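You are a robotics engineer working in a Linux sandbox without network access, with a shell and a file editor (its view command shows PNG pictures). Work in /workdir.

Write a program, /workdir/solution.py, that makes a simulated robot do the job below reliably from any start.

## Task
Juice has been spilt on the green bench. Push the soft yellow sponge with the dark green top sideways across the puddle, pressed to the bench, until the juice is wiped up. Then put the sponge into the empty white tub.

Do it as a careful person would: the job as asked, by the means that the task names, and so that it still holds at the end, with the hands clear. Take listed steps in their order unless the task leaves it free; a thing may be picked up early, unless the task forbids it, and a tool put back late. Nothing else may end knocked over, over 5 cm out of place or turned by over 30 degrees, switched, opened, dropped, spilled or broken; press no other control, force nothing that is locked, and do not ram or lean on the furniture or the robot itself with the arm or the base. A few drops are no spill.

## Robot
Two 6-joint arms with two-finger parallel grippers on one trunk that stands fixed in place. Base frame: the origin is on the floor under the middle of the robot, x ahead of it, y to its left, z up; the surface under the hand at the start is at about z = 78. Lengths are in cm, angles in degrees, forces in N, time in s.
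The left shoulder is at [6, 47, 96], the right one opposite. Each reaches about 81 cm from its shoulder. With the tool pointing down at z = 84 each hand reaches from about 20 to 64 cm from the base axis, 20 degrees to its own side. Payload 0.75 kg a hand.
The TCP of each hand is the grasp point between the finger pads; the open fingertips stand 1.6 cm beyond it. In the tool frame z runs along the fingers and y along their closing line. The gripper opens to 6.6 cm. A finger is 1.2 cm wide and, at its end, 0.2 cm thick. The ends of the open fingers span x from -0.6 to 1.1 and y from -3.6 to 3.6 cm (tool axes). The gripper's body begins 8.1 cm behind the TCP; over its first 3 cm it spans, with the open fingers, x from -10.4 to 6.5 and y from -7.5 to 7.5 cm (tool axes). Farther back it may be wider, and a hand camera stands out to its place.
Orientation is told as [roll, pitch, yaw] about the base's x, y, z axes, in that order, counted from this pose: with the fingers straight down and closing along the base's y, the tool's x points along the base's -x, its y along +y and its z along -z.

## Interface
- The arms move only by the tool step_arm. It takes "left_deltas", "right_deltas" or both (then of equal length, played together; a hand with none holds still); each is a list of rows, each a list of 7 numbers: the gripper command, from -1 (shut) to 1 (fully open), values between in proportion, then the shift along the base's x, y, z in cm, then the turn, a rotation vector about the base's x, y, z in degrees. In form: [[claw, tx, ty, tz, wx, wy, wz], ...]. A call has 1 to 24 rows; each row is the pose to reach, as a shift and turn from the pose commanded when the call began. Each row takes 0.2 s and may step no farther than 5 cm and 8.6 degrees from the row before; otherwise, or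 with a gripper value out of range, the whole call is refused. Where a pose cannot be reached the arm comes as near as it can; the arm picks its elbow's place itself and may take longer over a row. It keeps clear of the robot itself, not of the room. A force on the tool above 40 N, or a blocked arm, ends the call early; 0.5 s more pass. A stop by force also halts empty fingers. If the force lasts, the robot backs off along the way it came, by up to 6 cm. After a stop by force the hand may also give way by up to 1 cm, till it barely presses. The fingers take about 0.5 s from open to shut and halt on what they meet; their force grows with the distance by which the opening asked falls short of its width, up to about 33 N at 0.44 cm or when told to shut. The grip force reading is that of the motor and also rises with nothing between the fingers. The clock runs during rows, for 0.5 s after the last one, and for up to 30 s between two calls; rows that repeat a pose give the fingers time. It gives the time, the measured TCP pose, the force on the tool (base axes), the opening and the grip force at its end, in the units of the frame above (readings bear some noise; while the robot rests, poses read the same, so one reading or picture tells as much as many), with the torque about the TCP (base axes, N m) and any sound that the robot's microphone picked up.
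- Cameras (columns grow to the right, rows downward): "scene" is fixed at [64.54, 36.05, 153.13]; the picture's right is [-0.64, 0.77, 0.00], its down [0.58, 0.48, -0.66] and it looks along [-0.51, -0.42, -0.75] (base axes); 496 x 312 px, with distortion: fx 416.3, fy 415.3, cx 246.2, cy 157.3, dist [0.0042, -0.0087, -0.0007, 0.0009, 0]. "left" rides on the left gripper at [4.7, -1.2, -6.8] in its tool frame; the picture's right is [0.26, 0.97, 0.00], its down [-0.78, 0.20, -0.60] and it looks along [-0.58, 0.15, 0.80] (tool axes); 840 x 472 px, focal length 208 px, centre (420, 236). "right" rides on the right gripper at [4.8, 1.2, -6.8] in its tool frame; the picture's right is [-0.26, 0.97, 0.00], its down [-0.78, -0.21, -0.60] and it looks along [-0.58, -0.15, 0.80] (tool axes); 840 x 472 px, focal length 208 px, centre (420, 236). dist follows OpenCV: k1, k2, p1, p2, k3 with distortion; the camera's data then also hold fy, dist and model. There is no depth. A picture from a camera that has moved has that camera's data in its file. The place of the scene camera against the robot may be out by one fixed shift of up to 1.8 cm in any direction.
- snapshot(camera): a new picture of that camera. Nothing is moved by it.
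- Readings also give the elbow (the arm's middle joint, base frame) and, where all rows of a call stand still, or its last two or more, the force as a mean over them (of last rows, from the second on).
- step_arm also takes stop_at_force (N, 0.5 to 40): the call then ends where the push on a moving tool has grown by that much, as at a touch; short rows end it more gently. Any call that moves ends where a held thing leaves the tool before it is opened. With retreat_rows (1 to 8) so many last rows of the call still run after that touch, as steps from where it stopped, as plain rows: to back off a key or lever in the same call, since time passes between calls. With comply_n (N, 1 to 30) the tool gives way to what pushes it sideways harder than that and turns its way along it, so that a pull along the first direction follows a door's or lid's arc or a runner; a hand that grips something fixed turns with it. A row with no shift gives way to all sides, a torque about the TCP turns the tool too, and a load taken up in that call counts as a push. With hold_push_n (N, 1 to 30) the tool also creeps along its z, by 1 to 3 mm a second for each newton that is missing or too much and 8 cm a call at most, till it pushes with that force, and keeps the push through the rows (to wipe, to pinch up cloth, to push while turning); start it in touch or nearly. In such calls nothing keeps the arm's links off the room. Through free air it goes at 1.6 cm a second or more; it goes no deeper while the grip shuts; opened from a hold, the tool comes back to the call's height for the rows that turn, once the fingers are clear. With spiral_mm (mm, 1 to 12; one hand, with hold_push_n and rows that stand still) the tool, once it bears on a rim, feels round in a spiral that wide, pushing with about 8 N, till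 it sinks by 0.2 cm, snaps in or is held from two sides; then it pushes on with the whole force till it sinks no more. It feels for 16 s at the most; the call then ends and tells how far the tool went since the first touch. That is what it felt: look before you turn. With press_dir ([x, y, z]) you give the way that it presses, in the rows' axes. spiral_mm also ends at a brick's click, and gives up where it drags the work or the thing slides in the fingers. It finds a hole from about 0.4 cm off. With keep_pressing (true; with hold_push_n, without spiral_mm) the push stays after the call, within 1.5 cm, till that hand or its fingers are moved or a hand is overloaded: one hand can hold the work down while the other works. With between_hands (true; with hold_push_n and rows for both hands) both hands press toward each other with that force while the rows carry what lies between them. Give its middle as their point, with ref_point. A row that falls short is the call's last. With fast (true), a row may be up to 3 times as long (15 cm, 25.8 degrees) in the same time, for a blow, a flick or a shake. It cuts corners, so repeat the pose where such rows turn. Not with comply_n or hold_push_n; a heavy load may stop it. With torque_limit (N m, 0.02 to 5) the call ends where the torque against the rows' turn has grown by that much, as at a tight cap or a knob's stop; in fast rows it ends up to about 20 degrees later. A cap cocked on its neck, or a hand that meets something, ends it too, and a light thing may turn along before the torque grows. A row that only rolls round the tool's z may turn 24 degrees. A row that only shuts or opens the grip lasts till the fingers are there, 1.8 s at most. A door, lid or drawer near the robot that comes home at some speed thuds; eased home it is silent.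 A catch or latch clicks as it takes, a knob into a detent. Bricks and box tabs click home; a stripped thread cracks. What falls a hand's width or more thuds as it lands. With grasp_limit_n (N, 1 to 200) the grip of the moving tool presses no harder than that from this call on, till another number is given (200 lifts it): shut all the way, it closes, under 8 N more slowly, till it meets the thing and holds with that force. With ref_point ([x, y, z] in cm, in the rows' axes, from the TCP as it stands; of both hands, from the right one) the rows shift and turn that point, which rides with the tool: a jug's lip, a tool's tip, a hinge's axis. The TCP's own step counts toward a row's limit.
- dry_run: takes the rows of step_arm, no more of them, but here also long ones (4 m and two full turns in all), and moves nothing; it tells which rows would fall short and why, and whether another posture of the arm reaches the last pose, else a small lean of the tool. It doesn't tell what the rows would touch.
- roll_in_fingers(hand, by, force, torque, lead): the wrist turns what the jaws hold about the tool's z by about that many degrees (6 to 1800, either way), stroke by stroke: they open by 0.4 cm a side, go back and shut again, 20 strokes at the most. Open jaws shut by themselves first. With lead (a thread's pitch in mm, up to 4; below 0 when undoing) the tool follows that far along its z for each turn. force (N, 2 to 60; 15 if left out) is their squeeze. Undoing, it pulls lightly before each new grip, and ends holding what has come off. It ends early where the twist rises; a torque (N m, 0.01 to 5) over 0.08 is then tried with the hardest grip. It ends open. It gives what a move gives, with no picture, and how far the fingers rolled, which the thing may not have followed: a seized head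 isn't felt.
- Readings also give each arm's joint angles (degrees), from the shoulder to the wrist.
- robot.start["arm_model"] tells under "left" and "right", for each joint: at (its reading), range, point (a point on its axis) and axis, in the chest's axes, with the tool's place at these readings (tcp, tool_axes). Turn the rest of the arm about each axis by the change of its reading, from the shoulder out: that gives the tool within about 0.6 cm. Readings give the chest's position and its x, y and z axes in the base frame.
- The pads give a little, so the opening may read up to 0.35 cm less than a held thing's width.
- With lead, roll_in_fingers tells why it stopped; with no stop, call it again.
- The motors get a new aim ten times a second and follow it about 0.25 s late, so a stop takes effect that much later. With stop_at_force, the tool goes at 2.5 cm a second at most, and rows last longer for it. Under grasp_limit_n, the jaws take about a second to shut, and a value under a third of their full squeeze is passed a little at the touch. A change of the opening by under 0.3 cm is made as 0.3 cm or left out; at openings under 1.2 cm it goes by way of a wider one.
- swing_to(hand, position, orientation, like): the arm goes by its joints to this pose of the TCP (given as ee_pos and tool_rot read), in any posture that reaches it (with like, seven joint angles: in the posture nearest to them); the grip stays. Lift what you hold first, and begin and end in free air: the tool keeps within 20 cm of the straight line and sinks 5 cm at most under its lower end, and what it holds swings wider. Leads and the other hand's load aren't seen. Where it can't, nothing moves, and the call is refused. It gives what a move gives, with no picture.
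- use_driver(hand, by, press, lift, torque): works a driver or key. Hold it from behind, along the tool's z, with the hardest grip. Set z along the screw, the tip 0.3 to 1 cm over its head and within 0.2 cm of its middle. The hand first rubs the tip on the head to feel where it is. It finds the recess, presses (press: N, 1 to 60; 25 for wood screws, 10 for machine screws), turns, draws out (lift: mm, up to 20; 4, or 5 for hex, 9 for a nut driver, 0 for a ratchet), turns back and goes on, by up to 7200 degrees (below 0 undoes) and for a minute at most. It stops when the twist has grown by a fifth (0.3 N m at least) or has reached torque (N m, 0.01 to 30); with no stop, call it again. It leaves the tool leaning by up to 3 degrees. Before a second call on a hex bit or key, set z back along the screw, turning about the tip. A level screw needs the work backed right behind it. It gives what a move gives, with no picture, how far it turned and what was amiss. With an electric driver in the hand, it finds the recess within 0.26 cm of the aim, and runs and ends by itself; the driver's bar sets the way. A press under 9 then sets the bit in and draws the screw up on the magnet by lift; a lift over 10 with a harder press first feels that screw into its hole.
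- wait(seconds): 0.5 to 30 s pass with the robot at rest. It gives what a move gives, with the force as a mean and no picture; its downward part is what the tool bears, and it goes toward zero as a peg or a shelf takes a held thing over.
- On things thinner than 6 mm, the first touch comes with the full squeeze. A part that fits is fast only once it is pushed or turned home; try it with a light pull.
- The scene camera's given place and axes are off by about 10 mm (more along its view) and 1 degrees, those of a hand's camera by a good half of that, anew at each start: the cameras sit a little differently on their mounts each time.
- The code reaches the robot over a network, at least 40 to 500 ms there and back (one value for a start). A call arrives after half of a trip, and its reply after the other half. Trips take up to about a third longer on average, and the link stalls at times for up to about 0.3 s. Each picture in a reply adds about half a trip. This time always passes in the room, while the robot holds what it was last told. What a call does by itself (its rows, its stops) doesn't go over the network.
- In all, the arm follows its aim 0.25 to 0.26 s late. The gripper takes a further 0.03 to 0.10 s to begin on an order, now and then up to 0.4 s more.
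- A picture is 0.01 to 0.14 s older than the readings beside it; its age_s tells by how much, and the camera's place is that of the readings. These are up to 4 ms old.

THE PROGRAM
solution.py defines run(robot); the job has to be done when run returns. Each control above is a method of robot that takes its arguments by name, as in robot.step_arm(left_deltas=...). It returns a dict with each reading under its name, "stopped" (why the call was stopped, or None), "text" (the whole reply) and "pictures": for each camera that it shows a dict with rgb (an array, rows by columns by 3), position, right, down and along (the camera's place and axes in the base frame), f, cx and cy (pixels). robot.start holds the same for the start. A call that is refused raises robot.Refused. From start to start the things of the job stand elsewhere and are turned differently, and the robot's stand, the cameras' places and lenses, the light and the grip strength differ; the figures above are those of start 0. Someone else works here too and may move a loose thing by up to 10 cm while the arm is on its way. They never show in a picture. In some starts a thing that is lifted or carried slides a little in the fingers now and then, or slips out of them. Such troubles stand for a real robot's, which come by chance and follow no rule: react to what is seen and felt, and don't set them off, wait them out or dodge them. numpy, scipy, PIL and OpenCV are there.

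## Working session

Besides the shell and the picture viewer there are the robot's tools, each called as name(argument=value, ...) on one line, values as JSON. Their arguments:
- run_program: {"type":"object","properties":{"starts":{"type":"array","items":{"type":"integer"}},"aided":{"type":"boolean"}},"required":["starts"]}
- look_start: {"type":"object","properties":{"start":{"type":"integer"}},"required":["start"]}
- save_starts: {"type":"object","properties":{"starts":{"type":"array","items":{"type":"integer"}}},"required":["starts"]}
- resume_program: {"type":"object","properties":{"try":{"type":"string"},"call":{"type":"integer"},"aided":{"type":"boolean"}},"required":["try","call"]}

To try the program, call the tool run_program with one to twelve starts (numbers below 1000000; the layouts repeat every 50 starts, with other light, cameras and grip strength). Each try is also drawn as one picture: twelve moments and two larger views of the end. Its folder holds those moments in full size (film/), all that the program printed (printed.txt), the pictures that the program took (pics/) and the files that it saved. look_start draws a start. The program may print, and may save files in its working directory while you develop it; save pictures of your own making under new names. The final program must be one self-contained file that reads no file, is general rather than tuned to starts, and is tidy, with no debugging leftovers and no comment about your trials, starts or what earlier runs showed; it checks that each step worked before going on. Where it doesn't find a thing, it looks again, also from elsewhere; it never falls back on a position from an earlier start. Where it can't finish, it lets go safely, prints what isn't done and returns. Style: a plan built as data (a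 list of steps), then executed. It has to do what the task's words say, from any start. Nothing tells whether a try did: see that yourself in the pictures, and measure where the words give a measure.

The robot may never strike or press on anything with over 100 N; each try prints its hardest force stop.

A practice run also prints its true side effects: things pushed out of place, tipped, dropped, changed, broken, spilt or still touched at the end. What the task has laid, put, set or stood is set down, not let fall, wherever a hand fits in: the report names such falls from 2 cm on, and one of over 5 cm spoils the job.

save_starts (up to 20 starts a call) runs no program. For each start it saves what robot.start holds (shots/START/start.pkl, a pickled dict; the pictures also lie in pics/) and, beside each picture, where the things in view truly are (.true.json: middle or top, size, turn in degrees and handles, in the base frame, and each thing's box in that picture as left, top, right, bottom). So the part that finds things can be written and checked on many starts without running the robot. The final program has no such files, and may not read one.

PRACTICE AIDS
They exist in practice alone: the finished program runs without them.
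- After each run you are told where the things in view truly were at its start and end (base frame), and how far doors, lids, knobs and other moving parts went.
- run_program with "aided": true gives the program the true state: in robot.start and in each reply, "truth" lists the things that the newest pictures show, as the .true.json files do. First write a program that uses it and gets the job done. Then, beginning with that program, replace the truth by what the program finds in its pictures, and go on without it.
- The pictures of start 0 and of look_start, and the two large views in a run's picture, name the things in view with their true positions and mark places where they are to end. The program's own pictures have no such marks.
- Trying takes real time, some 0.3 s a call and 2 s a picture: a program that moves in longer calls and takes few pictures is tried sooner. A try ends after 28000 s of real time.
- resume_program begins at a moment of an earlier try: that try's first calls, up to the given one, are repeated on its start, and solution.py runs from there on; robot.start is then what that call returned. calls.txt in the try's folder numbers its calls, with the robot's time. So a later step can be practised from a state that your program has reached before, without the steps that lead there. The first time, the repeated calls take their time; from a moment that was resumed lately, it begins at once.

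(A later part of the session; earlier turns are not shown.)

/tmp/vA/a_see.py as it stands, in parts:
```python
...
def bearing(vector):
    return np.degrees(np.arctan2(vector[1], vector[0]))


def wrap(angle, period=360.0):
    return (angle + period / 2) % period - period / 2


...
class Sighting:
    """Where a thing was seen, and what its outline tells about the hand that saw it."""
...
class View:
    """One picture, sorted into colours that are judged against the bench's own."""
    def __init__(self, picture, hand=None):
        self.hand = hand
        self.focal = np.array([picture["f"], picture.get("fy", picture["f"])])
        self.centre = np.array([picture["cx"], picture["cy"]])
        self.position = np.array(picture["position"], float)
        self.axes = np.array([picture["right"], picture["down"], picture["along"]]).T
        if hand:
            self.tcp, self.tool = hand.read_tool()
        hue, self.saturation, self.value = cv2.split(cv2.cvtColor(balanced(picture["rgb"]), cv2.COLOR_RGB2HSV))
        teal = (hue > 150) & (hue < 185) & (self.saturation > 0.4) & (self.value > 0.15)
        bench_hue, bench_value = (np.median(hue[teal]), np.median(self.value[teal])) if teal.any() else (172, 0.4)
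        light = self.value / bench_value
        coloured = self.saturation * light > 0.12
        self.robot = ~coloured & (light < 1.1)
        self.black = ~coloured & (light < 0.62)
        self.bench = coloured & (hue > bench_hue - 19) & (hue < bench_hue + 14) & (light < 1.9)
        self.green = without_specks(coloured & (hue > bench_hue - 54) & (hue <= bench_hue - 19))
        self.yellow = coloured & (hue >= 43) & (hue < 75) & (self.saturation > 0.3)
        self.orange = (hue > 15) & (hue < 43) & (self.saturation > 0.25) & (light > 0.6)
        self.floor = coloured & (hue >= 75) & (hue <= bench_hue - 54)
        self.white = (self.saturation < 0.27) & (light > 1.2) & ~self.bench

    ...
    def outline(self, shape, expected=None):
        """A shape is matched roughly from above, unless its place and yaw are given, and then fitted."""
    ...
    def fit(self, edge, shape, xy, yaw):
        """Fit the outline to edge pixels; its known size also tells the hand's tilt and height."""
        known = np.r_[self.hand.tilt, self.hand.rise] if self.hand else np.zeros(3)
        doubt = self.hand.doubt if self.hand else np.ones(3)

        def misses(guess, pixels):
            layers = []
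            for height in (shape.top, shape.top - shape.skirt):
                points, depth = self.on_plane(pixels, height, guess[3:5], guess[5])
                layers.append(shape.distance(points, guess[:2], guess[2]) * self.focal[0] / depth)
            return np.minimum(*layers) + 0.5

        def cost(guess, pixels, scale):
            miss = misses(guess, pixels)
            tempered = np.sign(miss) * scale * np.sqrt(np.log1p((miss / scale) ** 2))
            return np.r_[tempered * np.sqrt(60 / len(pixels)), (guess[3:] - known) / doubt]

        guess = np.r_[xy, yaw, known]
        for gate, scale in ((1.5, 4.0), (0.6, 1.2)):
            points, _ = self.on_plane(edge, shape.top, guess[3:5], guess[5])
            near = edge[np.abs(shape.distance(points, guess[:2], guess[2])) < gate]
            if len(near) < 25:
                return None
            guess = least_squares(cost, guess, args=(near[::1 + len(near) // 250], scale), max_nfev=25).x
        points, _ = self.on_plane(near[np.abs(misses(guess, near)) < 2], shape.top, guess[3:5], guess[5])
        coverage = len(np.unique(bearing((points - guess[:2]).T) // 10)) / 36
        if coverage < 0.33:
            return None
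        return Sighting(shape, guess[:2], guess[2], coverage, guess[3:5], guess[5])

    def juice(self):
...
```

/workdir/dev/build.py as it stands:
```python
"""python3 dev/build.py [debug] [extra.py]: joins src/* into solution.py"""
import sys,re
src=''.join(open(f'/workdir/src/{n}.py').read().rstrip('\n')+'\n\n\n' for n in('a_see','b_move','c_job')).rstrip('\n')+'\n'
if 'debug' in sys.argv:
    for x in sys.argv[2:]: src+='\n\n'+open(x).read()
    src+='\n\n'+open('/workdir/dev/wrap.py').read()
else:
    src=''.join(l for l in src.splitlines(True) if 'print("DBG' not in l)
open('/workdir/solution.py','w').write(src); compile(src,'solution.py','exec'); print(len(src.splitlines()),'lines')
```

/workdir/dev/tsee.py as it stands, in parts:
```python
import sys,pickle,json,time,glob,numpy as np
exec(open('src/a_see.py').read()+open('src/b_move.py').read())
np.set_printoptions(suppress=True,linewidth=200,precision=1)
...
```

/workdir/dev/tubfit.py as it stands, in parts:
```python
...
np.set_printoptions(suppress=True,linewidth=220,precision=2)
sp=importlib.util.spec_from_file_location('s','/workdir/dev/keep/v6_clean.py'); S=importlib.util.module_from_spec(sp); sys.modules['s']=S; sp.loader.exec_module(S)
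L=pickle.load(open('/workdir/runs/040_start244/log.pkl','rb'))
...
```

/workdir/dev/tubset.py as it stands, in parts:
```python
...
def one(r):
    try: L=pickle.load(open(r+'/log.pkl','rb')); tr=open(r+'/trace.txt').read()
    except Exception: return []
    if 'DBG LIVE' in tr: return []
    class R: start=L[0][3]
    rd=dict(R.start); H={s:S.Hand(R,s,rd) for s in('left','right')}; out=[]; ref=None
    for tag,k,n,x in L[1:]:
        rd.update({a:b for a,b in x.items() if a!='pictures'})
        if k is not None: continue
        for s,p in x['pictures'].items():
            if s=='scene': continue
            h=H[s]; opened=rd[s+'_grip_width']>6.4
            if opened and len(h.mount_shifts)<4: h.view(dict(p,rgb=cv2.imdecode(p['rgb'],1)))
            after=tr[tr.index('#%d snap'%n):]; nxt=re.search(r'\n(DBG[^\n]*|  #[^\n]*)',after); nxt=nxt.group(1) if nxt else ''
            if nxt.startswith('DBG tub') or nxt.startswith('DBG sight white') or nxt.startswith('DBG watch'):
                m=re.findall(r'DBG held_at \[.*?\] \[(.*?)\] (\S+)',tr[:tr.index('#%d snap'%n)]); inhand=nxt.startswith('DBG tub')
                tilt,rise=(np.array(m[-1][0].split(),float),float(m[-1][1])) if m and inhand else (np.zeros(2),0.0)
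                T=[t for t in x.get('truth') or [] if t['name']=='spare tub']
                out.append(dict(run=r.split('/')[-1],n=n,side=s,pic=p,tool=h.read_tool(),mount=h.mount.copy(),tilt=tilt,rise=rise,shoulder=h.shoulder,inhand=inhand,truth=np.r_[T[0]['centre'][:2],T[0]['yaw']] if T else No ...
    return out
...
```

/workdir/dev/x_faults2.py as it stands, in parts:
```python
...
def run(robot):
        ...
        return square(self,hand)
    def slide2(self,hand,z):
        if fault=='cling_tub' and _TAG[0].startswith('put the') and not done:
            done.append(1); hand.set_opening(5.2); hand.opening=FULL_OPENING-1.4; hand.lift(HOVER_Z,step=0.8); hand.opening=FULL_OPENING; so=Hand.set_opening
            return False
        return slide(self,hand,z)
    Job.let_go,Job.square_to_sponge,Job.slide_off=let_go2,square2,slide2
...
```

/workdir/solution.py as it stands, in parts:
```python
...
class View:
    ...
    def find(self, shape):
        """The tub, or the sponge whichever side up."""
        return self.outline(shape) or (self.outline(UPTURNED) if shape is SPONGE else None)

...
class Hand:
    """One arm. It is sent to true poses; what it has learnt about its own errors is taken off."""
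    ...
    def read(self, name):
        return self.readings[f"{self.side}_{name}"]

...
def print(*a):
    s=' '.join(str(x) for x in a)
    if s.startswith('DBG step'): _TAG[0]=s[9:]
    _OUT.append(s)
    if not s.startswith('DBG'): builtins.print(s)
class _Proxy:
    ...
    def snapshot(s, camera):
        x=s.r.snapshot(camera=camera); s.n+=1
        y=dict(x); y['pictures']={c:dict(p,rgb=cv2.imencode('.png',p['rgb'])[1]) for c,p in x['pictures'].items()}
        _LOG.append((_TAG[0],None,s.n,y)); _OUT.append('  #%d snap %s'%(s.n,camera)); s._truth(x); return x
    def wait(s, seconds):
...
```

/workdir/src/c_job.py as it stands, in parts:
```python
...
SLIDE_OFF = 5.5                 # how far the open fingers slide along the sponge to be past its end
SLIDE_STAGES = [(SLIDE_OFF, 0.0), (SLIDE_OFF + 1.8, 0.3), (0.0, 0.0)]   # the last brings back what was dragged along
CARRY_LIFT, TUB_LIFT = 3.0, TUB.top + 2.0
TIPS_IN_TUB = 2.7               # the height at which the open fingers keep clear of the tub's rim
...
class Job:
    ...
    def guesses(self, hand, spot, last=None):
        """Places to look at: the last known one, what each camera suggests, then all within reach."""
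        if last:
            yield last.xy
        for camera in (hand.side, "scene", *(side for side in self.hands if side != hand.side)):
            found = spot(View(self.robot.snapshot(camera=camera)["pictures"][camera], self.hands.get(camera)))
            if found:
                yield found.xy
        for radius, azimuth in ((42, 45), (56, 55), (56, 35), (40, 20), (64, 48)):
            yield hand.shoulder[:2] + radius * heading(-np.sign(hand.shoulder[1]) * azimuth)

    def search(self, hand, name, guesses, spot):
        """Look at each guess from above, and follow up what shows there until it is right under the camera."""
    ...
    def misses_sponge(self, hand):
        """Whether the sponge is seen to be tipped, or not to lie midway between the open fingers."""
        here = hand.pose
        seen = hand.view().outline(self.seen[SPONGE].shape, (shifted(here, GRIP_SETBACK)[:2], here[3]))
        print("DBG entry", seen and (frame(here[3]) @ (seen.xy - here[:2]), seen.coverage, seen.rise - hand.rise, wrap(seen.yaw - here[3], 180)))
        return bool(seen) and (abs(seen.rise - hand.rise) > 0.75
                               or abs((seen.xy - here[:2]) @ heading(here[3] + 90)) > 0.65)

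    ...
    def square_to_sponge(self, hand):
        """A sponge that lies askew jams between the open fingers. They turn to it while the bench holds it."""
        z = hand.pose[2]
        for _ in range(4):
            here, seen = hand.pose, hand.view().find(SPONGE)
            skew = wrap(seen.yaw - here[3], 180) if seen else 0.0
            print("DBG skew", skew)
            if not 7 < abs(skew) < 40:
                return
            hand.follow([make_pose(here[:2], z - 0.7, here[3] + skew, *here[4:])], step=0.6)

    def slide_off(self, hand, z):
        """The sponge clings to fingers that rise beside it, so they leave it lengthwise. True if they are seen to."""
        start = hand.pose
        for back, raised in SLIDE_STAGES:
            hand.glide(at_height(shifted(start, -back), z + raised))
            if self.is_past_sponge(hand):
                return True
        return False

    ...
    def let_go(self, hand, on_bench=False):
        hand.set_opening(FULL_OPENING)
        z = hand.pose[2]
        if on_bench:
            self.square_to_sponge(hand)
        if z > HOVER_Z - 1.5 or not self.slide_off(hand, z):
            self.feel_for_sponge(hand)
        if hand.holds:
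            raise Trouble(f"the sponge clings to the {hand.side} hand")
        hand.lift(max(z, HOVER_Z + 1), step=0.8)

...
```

```bash
cd /workdir && python3 - <<'E'
p='src/a_see.py'; s=open(p).read()
s=s.replace("self.white = (self.saturation < 0.27) & (light > 1.2) & ~self.bench","self.white = (self.saturation < np.where(self.floor, 0.15, 0.27)) & (light > 1.2) & ~self.bench")
s=s.replace('''        coverage = len(np.unique(bearing((points - guess[:2]).T) // 10)) / 36
        if coverage < 0.33:
            return None
        return Sighting(shape, guess[:2], guess[2], coverage, guess[3:5], guess[5])
''','''        sectors = 10 * np.unique(wrap(bearing((points - guess[:2]).T) - guess[2]) // 10) + 5
        on_ends = np.abs(wrap(sectors, 180)) < 30
        if len(sectors) < 12 or min(on_ends.sum(), (~on_ends).sum()) < 3:   # it takes an end and a side to place it
            return None
        return Sighting(shape, guess[:2], guess[2], len(sectors) / 36, guess[3:5], guess[5])
''')
open(p,'w').write(s)
E
python3 dev/build.py && cp solution.py dev/cand.py && cat > dev/tubeval.py <<'E'
import sys,cv2,numpy as np,pickle,importlib.util
from multiprocessing import Pool
np.set_printoptions(suppress=True,linewidth=220,precision=2); cv2.setNumThreads(1)
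def load(f,name):
    sp=importlib.util.spec_from_file_location(name,f); S=importlib.util.module_from_spec(sp); sys.modules[name]=S; sp.loader.exec_module(S); return S
M=[load('/workdir/dev/keep/v6_clean.py','s'),load('/workdir/dev/cand.py','t')]
D=pickle.load(open('/workdir/dev/tubset.pkl','rb'))
def one(i):
    d=D[i]; res=[]
    for S in M:
        h=S.Hand.__new__(S.Hand); h.read_tool=lambda:d['tool']; h.mount,h.tilt,h.rise,h.shoulder=d['mount'],d['tilt'],d['rise'],d['shoulder']; h.doubt=S.LATER_DOUBT if d['inhand'] else S.FIRST_DOUBT
        v=S.View(dict(d['pic'],rgb=cv2.imdecode(d['pic']['rgb'],1)),h); r=v.outline(S.TUB); res.append(r and np.r_[r.xy,r.yaw,r.coverage])
    return res
if __name__=='__main__':
    I=[i for i,d in enumerate(D) if d['inhand'] or i%3==0]; R=Pool(2).map(one,I)
    for ih in (True,False):
        X=[(D[i],r) for i,r in zip(I,R) if D[i]['inhand']==ih]; print('inhand',ih,len(X))
        for k in (0,1):
            ok=[(d,r[k]) for d,r in X if r[k] is not None]; e=np.array([np.linalg.norm(r[:2]-d['truth'][:2]) for d,r in ok if d['truth'] is not None])
            print('  ',k,'found',len(ok),'cover',np.percentile([r[3] for d,r in ok],[5,25,50,75]),'err',np.percentile(e,[50,90,97,100]))
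        for d,(a,b) in X:
            if (a is None)!=(b is None) or (a is not None and np.linalg.norm(a[:2]-b[:2])>0.3): print('     ',d['run'],d['n'],d['side'],a,b,d['truth'])
E
time python3 dev/tubeval.py; sed -i 's#dev/keep/v6_clean.py#dev/cand.py#' dev/tubfit.py; python3 dev/tubfit.py
```

```text
1136 lines
inhand True 106
   0 found 83 cover [0.33 0.42 0.47 0.53] err [0.52 0.72 1.03 1.38]
   1 found 76 cover [0.38 0.44 0.47 0.53] err [0.47 0.71 0.86 1.38]
      013_start2 82 left [30.95 23.32  8.78  0.39] None [  30.5   23.6 -172. ]
      015_start54 83 left [37.77 19.25 49.98  0.33] None [  37.4   18.7 -129. ]
      015_start56 85 left [35.36 15.55 84.61  0.33] None [ 35.5  15.6 -93. ]
      025_start54 82 left [37.76 19.26 49.88  0.36] None None
      025_start56 86 left [34.81 16.11 84.94  0.36] None None
      027_start52 84 left [31.08 23.3   8.14  0.36] None [  30.5   23.6 -172. ]
      032_start41 144 left [27.82 18.41  1.91  0.33] None [29.1 18.4  3. ]
      038_start60 142 left None [36.2  16.45 50.19  0.36] None
      040_start244 95 left [30.89 22.91  7.22  0.33] None [31.3 22.7  9. ]
inhand False 276
   0 found 272 cover [0.36 0.75 0.89 0.97] err [ 0.78  3.01 47.54 49.28]
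   1 found 267 cover [0.39 0.78 0.92 0.97] err [ 0.78  2.   47.56 49.28]
      021_start12 186 right [49.24  7.4  -2.41  0.33] None [44.6  6.6  4. ]
      021_start12 252 right [48.97  7.3  -2.    0.33] None [44.6  6.6  4. ]
      021_start12 296 right [49.07  7.41 -2.18  0.33] None [44.6  6.6  4. ]
      040_start244 34 left [31.77 22.55  9.43  0.75] None [31.3 22.7  9. ]
      040_start244 45 left [31.77 22.53  9.41  0.75] None [31.3 22.7  9. ]
mount [-0.41 -0.51  0.3 ]
107 [29.5  21.99 88.23]
  rough [31. 23.] 9.0 -> None
  rough [31.7 22.4] 9.5 -> None
109 [27.95 22.12 87.98]
  rough [31.5 22.5] 9.0 -> (array([31.48, 22.94]), np.float64(9.9), 0.47, array([-1.03,  1.57]), np.float64(0.31))
  rough [31.7 22.4] 9.5 -> (array([31.48, 22.94]), np.float64(9.9), 0.47, array([-1.03,  1.57]), np.float64(0.31))
real	1m15.868s
user	2m21.965s
sys	0m6.963s
```

```bash
cd /workdir && cat > dev/tubeval2.py <<'E'
from tubeval import *
if __name__=='__main__':
    I=[i for i,d in enumerate(D) if not d['inhand'] and d['truth'] is not None and i%3==0]; R=Pool(2).map(one,I)
    for i,(a,b) in zip(I,R):
        d=D[i]
        if b is not None and np.linalg.norm(b[:2]-d['truth'][:2])>2.2: print(d['run'],d['n'],d['side'],b,d['truth'],d['tool'][0])
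    ims=[]
    for d in D:
        if (d['run'],d['n']) in [('040_start244',34)]:
            for S in M:
                h=S.Hand.__new__(S.Hand); h.read_tool=lambda:d['tool']; h.mount,h.tilt,h.rise,h.shoulder=d['mount'],d['tilt'],d['rise'],d['shoulder']; h.doubt=S.FIRST_DOUBT
                fit=S.View.fit
                def spy(self,edge,shape,xy,yaw):
                    r=fit(self,edge,shape,xy,yaw); print('rough',xy,yaw,r and r.coverage); im=cv2.imdecode(d['pic']['rgb'],1); im[self.white]//=2; im[edge[:,1],edge[:,0]]=(255,0,0); ims.append(im); return r
                S.View.fit=spy
                v=S.View(dict(d['pic'],rgb=cv2.imdecode(d['pic']['rgb'],1)),h); print(v.outline(S.TUB) is None)
    cv2.imwrite('/workdir/dev/m0.png',np.hstack(ims)[...,::-1])
E
cd dev && python3 tubeval2.py
```

```text
015_start53 112 right [ 61.44 -21.49 109.81   0.33] [ 35.2  18.  163. ] [ 34.98 -30.79 101.38]
015_start53 133 right [ 61.58 -21.48 109.33   0.39] [ 35.2  18.  163. ] [ 34.47 -31.1  102.25]
015_start53 156 right [ 61.63 -21.68 109.64   0.39] [ 35.2  18.  163. ] [ 34.84 -30.98 101.73]
015_start53 177 right [ 62.08 -21.86 109.94   0.39] [ 35.2  18.  163. ] [ 34.92 -30.91 102.53]
015_start53 200 right [ 61.97 -21.6  109.86   0.39] [ 35.2  18.  163. ] [ 34.91 -31.06 101.62]
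015_start53 221 right [ 61.49 -22.01 110.11   0.36] [ 35.2  18.  163. ] [ 34.72 -31.02 102.43]
015_start53 244 right [ 61.32 -21.57 109.36   0.36] [ 35.2  18.  163. ] [ 34.92 -31.1  101.51]
015_start53 267 right [ 62.42 -21.38 108.96   0.39] [ 35.2  18.  163. ] [ 34.87 -31.04 102.67]
015_start53 288 right [ 61.58 -21.52 109.72   0.39] [ 35.2  18.  163. ] [ 34.72 -30.99 101.47]
019_start27 150 left [43.33 15.71 26.98  0.36] [ 39.3  18.4 -66. ] [36.31  7.38 85.79]
021_start12 120 right [48.96  7.21 -2.19  0.33] [44.6  6.6  4. ] [ 41.78 -30.88 102.34]
021_start12 142 right [49.07  7.38 -2.19  0.33] [44.6  6.6  4. ] [ 42.11 -30.94 102.06]
021_start12 164 right [49.12  7.27 -2.23  0.33] [44.6  6.6  4. ] [ 42.02 -30.97 102.37]
021_start12 208 right [49.2   7.38 -2.06  0.36] [44.6  6.6  4. ] [ 42.1  -31.12 102.45]
021_start12 230 right [49.08  7.4  -2.12  0.36] [44.6  6.6  4. ] [ 41.89 -30.87 101.92]
021_start12 274 right [49.19  7.52 -1.99  0.36] [44.6  6.6  4. ] [ 41.79 -30.86 101.7 ]
032_start41 122 right [ 62.98 -17.39 109.79   0.33] [29.1 18.4  3. ] [ 29.66 -30.88 103.29]
rough [31.5 23. ] 9.0 0.75
False
rough [31.5 23. ] 9.0 None
True
```

View /workdir/dev/m0.png

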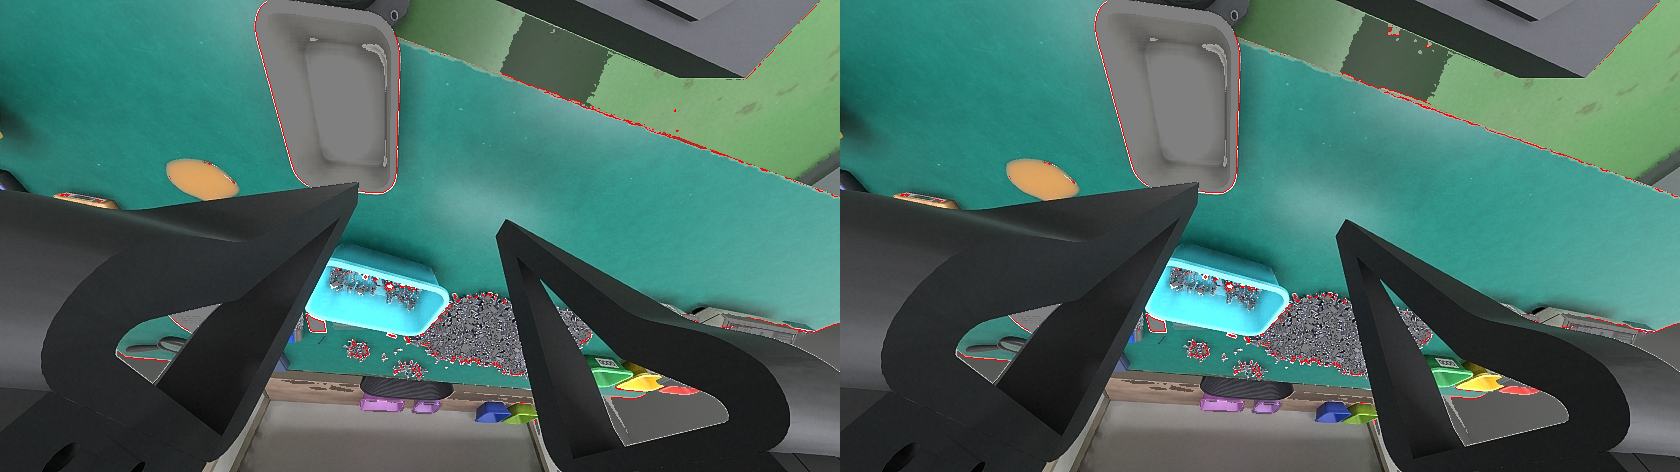

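```bash
cd /workdir && python3 - <<'E'
p='src/a_see.py'; s=open(p).read()
s=s.replace("np.where(self.floor, 0.15, 0.27)","np.where(self.floor | self.green, 0.15, 0.27)").replace("np.abs(wrap(sectors, 180)) < 30","np.abs(wrap(sectors, 180)) < 40")
open(p,'w').write(s)
E
python3 dev/build.py && cp solution.py dev/cand.py && awk 'length>120' solution.py; python3 dev/tubeval.py; python3 dev/tubfit.py
```

```text
1136 lines
inhand True 106
   0 found 83 cover [0.33 0.42 0.47 0.53] err [0.52 0.72 1.03 1.38]
   1 found 79 cover [0.39 0.42 0.47 0.53] err [0.43 0.7  0.82 1.38]
      013_start2 82 left [30.95 23.32  8.78  0.39] None [  30.5   23.6 -172. ]
      015_start54 83 left [37.77 19.25 49.98  0.33] None [  37.4   18.7 -129. ]
      015_start56 85 left [35.36 15.55 84.61  0.33] None [ 35.5  15.6 -93. ]
      025_start54 82 left [37.76 19.26 49.88  0.36] None None
      025_start56 86 left [34.81 16.11 84.94  0.36] None None
      027_start52 84 left [31.08 23.3   8.14  0.36] None [  30.5   23.6 -172. ]
      031_start41 86 left None [29.25 18.4   3.12  0.39] [29.2 18.3  4. ]
      032_start41 144 left [27.82 18.41  1.91  0.33] [29.22 18.59  2.1   0.39] [29.1 18.4  3. ]
      032_start41 146 left None [29.15 18.68  2.57  0.42] [29.1 18.4  3. ]
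      040_start244 95 left [30.89 22.91  7.22  0.33] None [31.3 22.7  9. ]
      040_start244 97 left None [31.62 23.    9.47  0.33] [31.3 22.7  9. ]
inhand False 276
   0 found 272 cover [0.36 0.75 0.89 0.97] err [ 0.78  3.01 47.54 49.28]
   1 found 269 cover [0.39 0.78 0.89 0.97] err [ 0.78  2.   47.55 49.28]
      021_start12 186 right [49.24  7.4  -2.41  0.33] None [44.6  6.6  4. ]
      021_start12 252 right [48.97  7.3  -2.    0.33] None [44.6  6.6  4. ]
      021_start12 296 right [49.07  7.41 -2.18  0.33] None [44.6  6.6  4. ]
mount [-0.41 -0.51  0.3 ]
107 [29.5  21.99 88.23]
  rough [31.  22.5] 9.0 -> (array([31.71, 22.96]), np.float64(9.5), 0.42, array([0.44, 0.79]), np.float64(0.37))
  rough [31.7 22.4] 9.5 -> (array([31.72, 22.96]), np.float64(9.5), 0.42, array([0.46, 0.69]), np.float64(0.37))
109 [27.95 22.12 87.98]
  rough [31.5 22.5] 9.0 -> (array([31.51, 22.96]), np.float64(9.9), 0.5, array([-0.68,  1.52]), np.float64(0.31))
  rough [31.7 22.4] 9.5 -> (array([31.47, 22.94]), np.float64(10.0), 0.47, array([-1.09,  1.6 ]), np.float64(0.33))
```

```bash
cd /workdir && python3 - <<'E'
p='src/c_job.py'; s=open(p).read()
s=s.replace('''SLIDE_STAGES = [(SLIDE_OFF, 0.0), (SLIDE_OFF + 1.8, 0.3), (0.0, 0.0)]   # the last brings back what was dragged along
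''','''# How far back and up they go, stage by stage. The last stage brings back what was dragged along.
SLIDES_ON_BENCH = [(SLIDE_OFF, 0.0), (SLIDE_OFF + 1.8, 0.3), (0.0, 0.0)]
SLIDES_IN_TUB = [(SLIDE_OFF, 0.0), (0.0, 0.0)]
''')
s=s.replace("def slide_off(self, hand, z):","def slide_off(self, hand, z, stages):").replace("for back, raised in SLIDE_STAGES:","for back, raised in stages:")
s=s.replace("not self.slide_off(hand, z):","not self.slide_off(hand, z, SLIDES_ON_BENCH if on_bench else SLIDES_IN_TUB):")
open(p,'w').write(s)
p='dev/x_faults2.py'; s=open(p).read()
s=s.replace("def slide2(self,hand,z):","def slide2(self,hand,z,st):").replace("return slide(self,hand,z)","return slide(self,hand,z,st)")
open(p,'w').write(s)
E
python3 dev/build.py && cp solution.py dev/cand.py && awk 'length>120' solution.py
cat > dev/spongeeval.py <<'E'
import sys,cv2,numpy as np,pickle,glob,re,importlib.util
from multiprocessing import Pool
np.set_printoptions(suppress=True,linewidth=220,precision=2); cv2.setNumThreads(1)
def load(f,name):
    sp=importlib.util.spec_from_file_location(name,f); S=importlib.util.module_from_spec(sp); sys.modules[name]=S; sp.loader.exec_module(S); return S
M=[load('/workdir/dev/keep/v6_clean.py','s'),load('/workdir/dev/cand.py','t')]
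def one(r):
    L=pickle.load(open(r+'/log.pkl','rb')); tr=open(r+'/trace.txt').read(); out=[]
    if 'DBG LIVE' in tr: return []
    class R: start=L[0][3]
    rd=dict(R.start); H=[{s:S.Hand(R,s,rd) for s in('left','right')} for S in M]
    def cmp(n,s,p):
        res=[]
        for S,h in zip(M,H):
            v=S.View(p,h.get(s)); res.append([(x and np.r_[x.xy,x.yaw,x.coverage]) for x in ([v.find(S.SPONGE)]+([v.find(S.TUB)] if n==0 else []))])
        for a,b in zip(*res): out.append((r.split('/')[-1],n,s,a,b))
    for s,p in R.start['pictures'].items(): cmp(0,s,p)
    for tag,k,n,x in L[1:]:
        rd.update({a:b for a,b in x.items() if a!='pictures'})
        if k is not None: continue
        after=tr[tr.index('#%d snap'%n):]; nxt=re.search(r'\n(DBG[^\n]*|  #[^\n]*)',after); nxt=nxt.group(1) if nxt else ''
        if nxt.startswith(('DBG sight sponge','DBG entry','DBG skew')):
            for s,p in x['pictures'].items(): cmp(n,s,dict(p,rgb=cv2.imdecode(p['rgb'],1)))
    return out
if __name__=='__main__':
    X=sum(Pool(2).map(one,[f[:-8] for f in sorted(glob.glob('/workdir/runs/0*/log.pkl')) if f.split('/')[3]>='025']),[]); print(len(X),sum(x[3] is not None for x in X),sum(x[4] is not None for x in X))
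    for r,n,s,a,b in X:
        if (a is None)!=(b is None) or (a is not None and (np.linalg.norm(a[:2]-b[:2])>0.15 or (a[3]>0.55)!=(b[3]>0.55))): print(r,n,s,a,b)
E
time python3 dev/spongeeval.py
```

```text
1138 lines
624 572 565
025_start58 0 scene [36.88 10.75 30.2   0.56] [36.77 10.5  33.54  0.44]
025_start65 0 left [23.47 25.67 87.44  0.42] [ 31.77 -13.01  70.04   0.33]
027_start35 0 right [37.61 27.61 74.4   0.36] None
027_start85 0 right [37.32 27.79 74.44  0.33] None
029_start48 135 left [ 32.16 -39.7   13.07   0.53] None
029_start48 158 left [ 29.04 -32.46   9.08   0.33] None
029_start48 204 left [ 31.17 -38.44  15.29   0.42] None
029_start48 273 left [ 30.1  -34.04  10.21   0.33] None
031_start35 0 right [37.61 27.61 74.4   0.36] None
031_start46 53 right [27.92 -4.26 90.71  0.64] [28.26 -4.04 91.24  0.75]
038_start58 0 scene [36.88 10.75 30.2   0.56] [36.77 10.5  33.54  0.44]
038_start65 0 left [23.51 25.65 87.43  0.42] [ 31.77 -13.01  70.04   0.33]
040_start244 0 scene [32.3  29.68 95.36  0.5 ] [29.98 31.46  6.44  0.78]
real	1m32.075s
user	2m44.167s
sys	0m7.785s
```

```bash
cd /workdir && python3 dev/build.py && cp solution.py dev/keep/v7_clean.py && mkdir -p dev/keep/src_v7 && cp src/*.py dev/keep/src_v7/ && grep -c DBG solution.py
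```

```text
1138 lines
0
```

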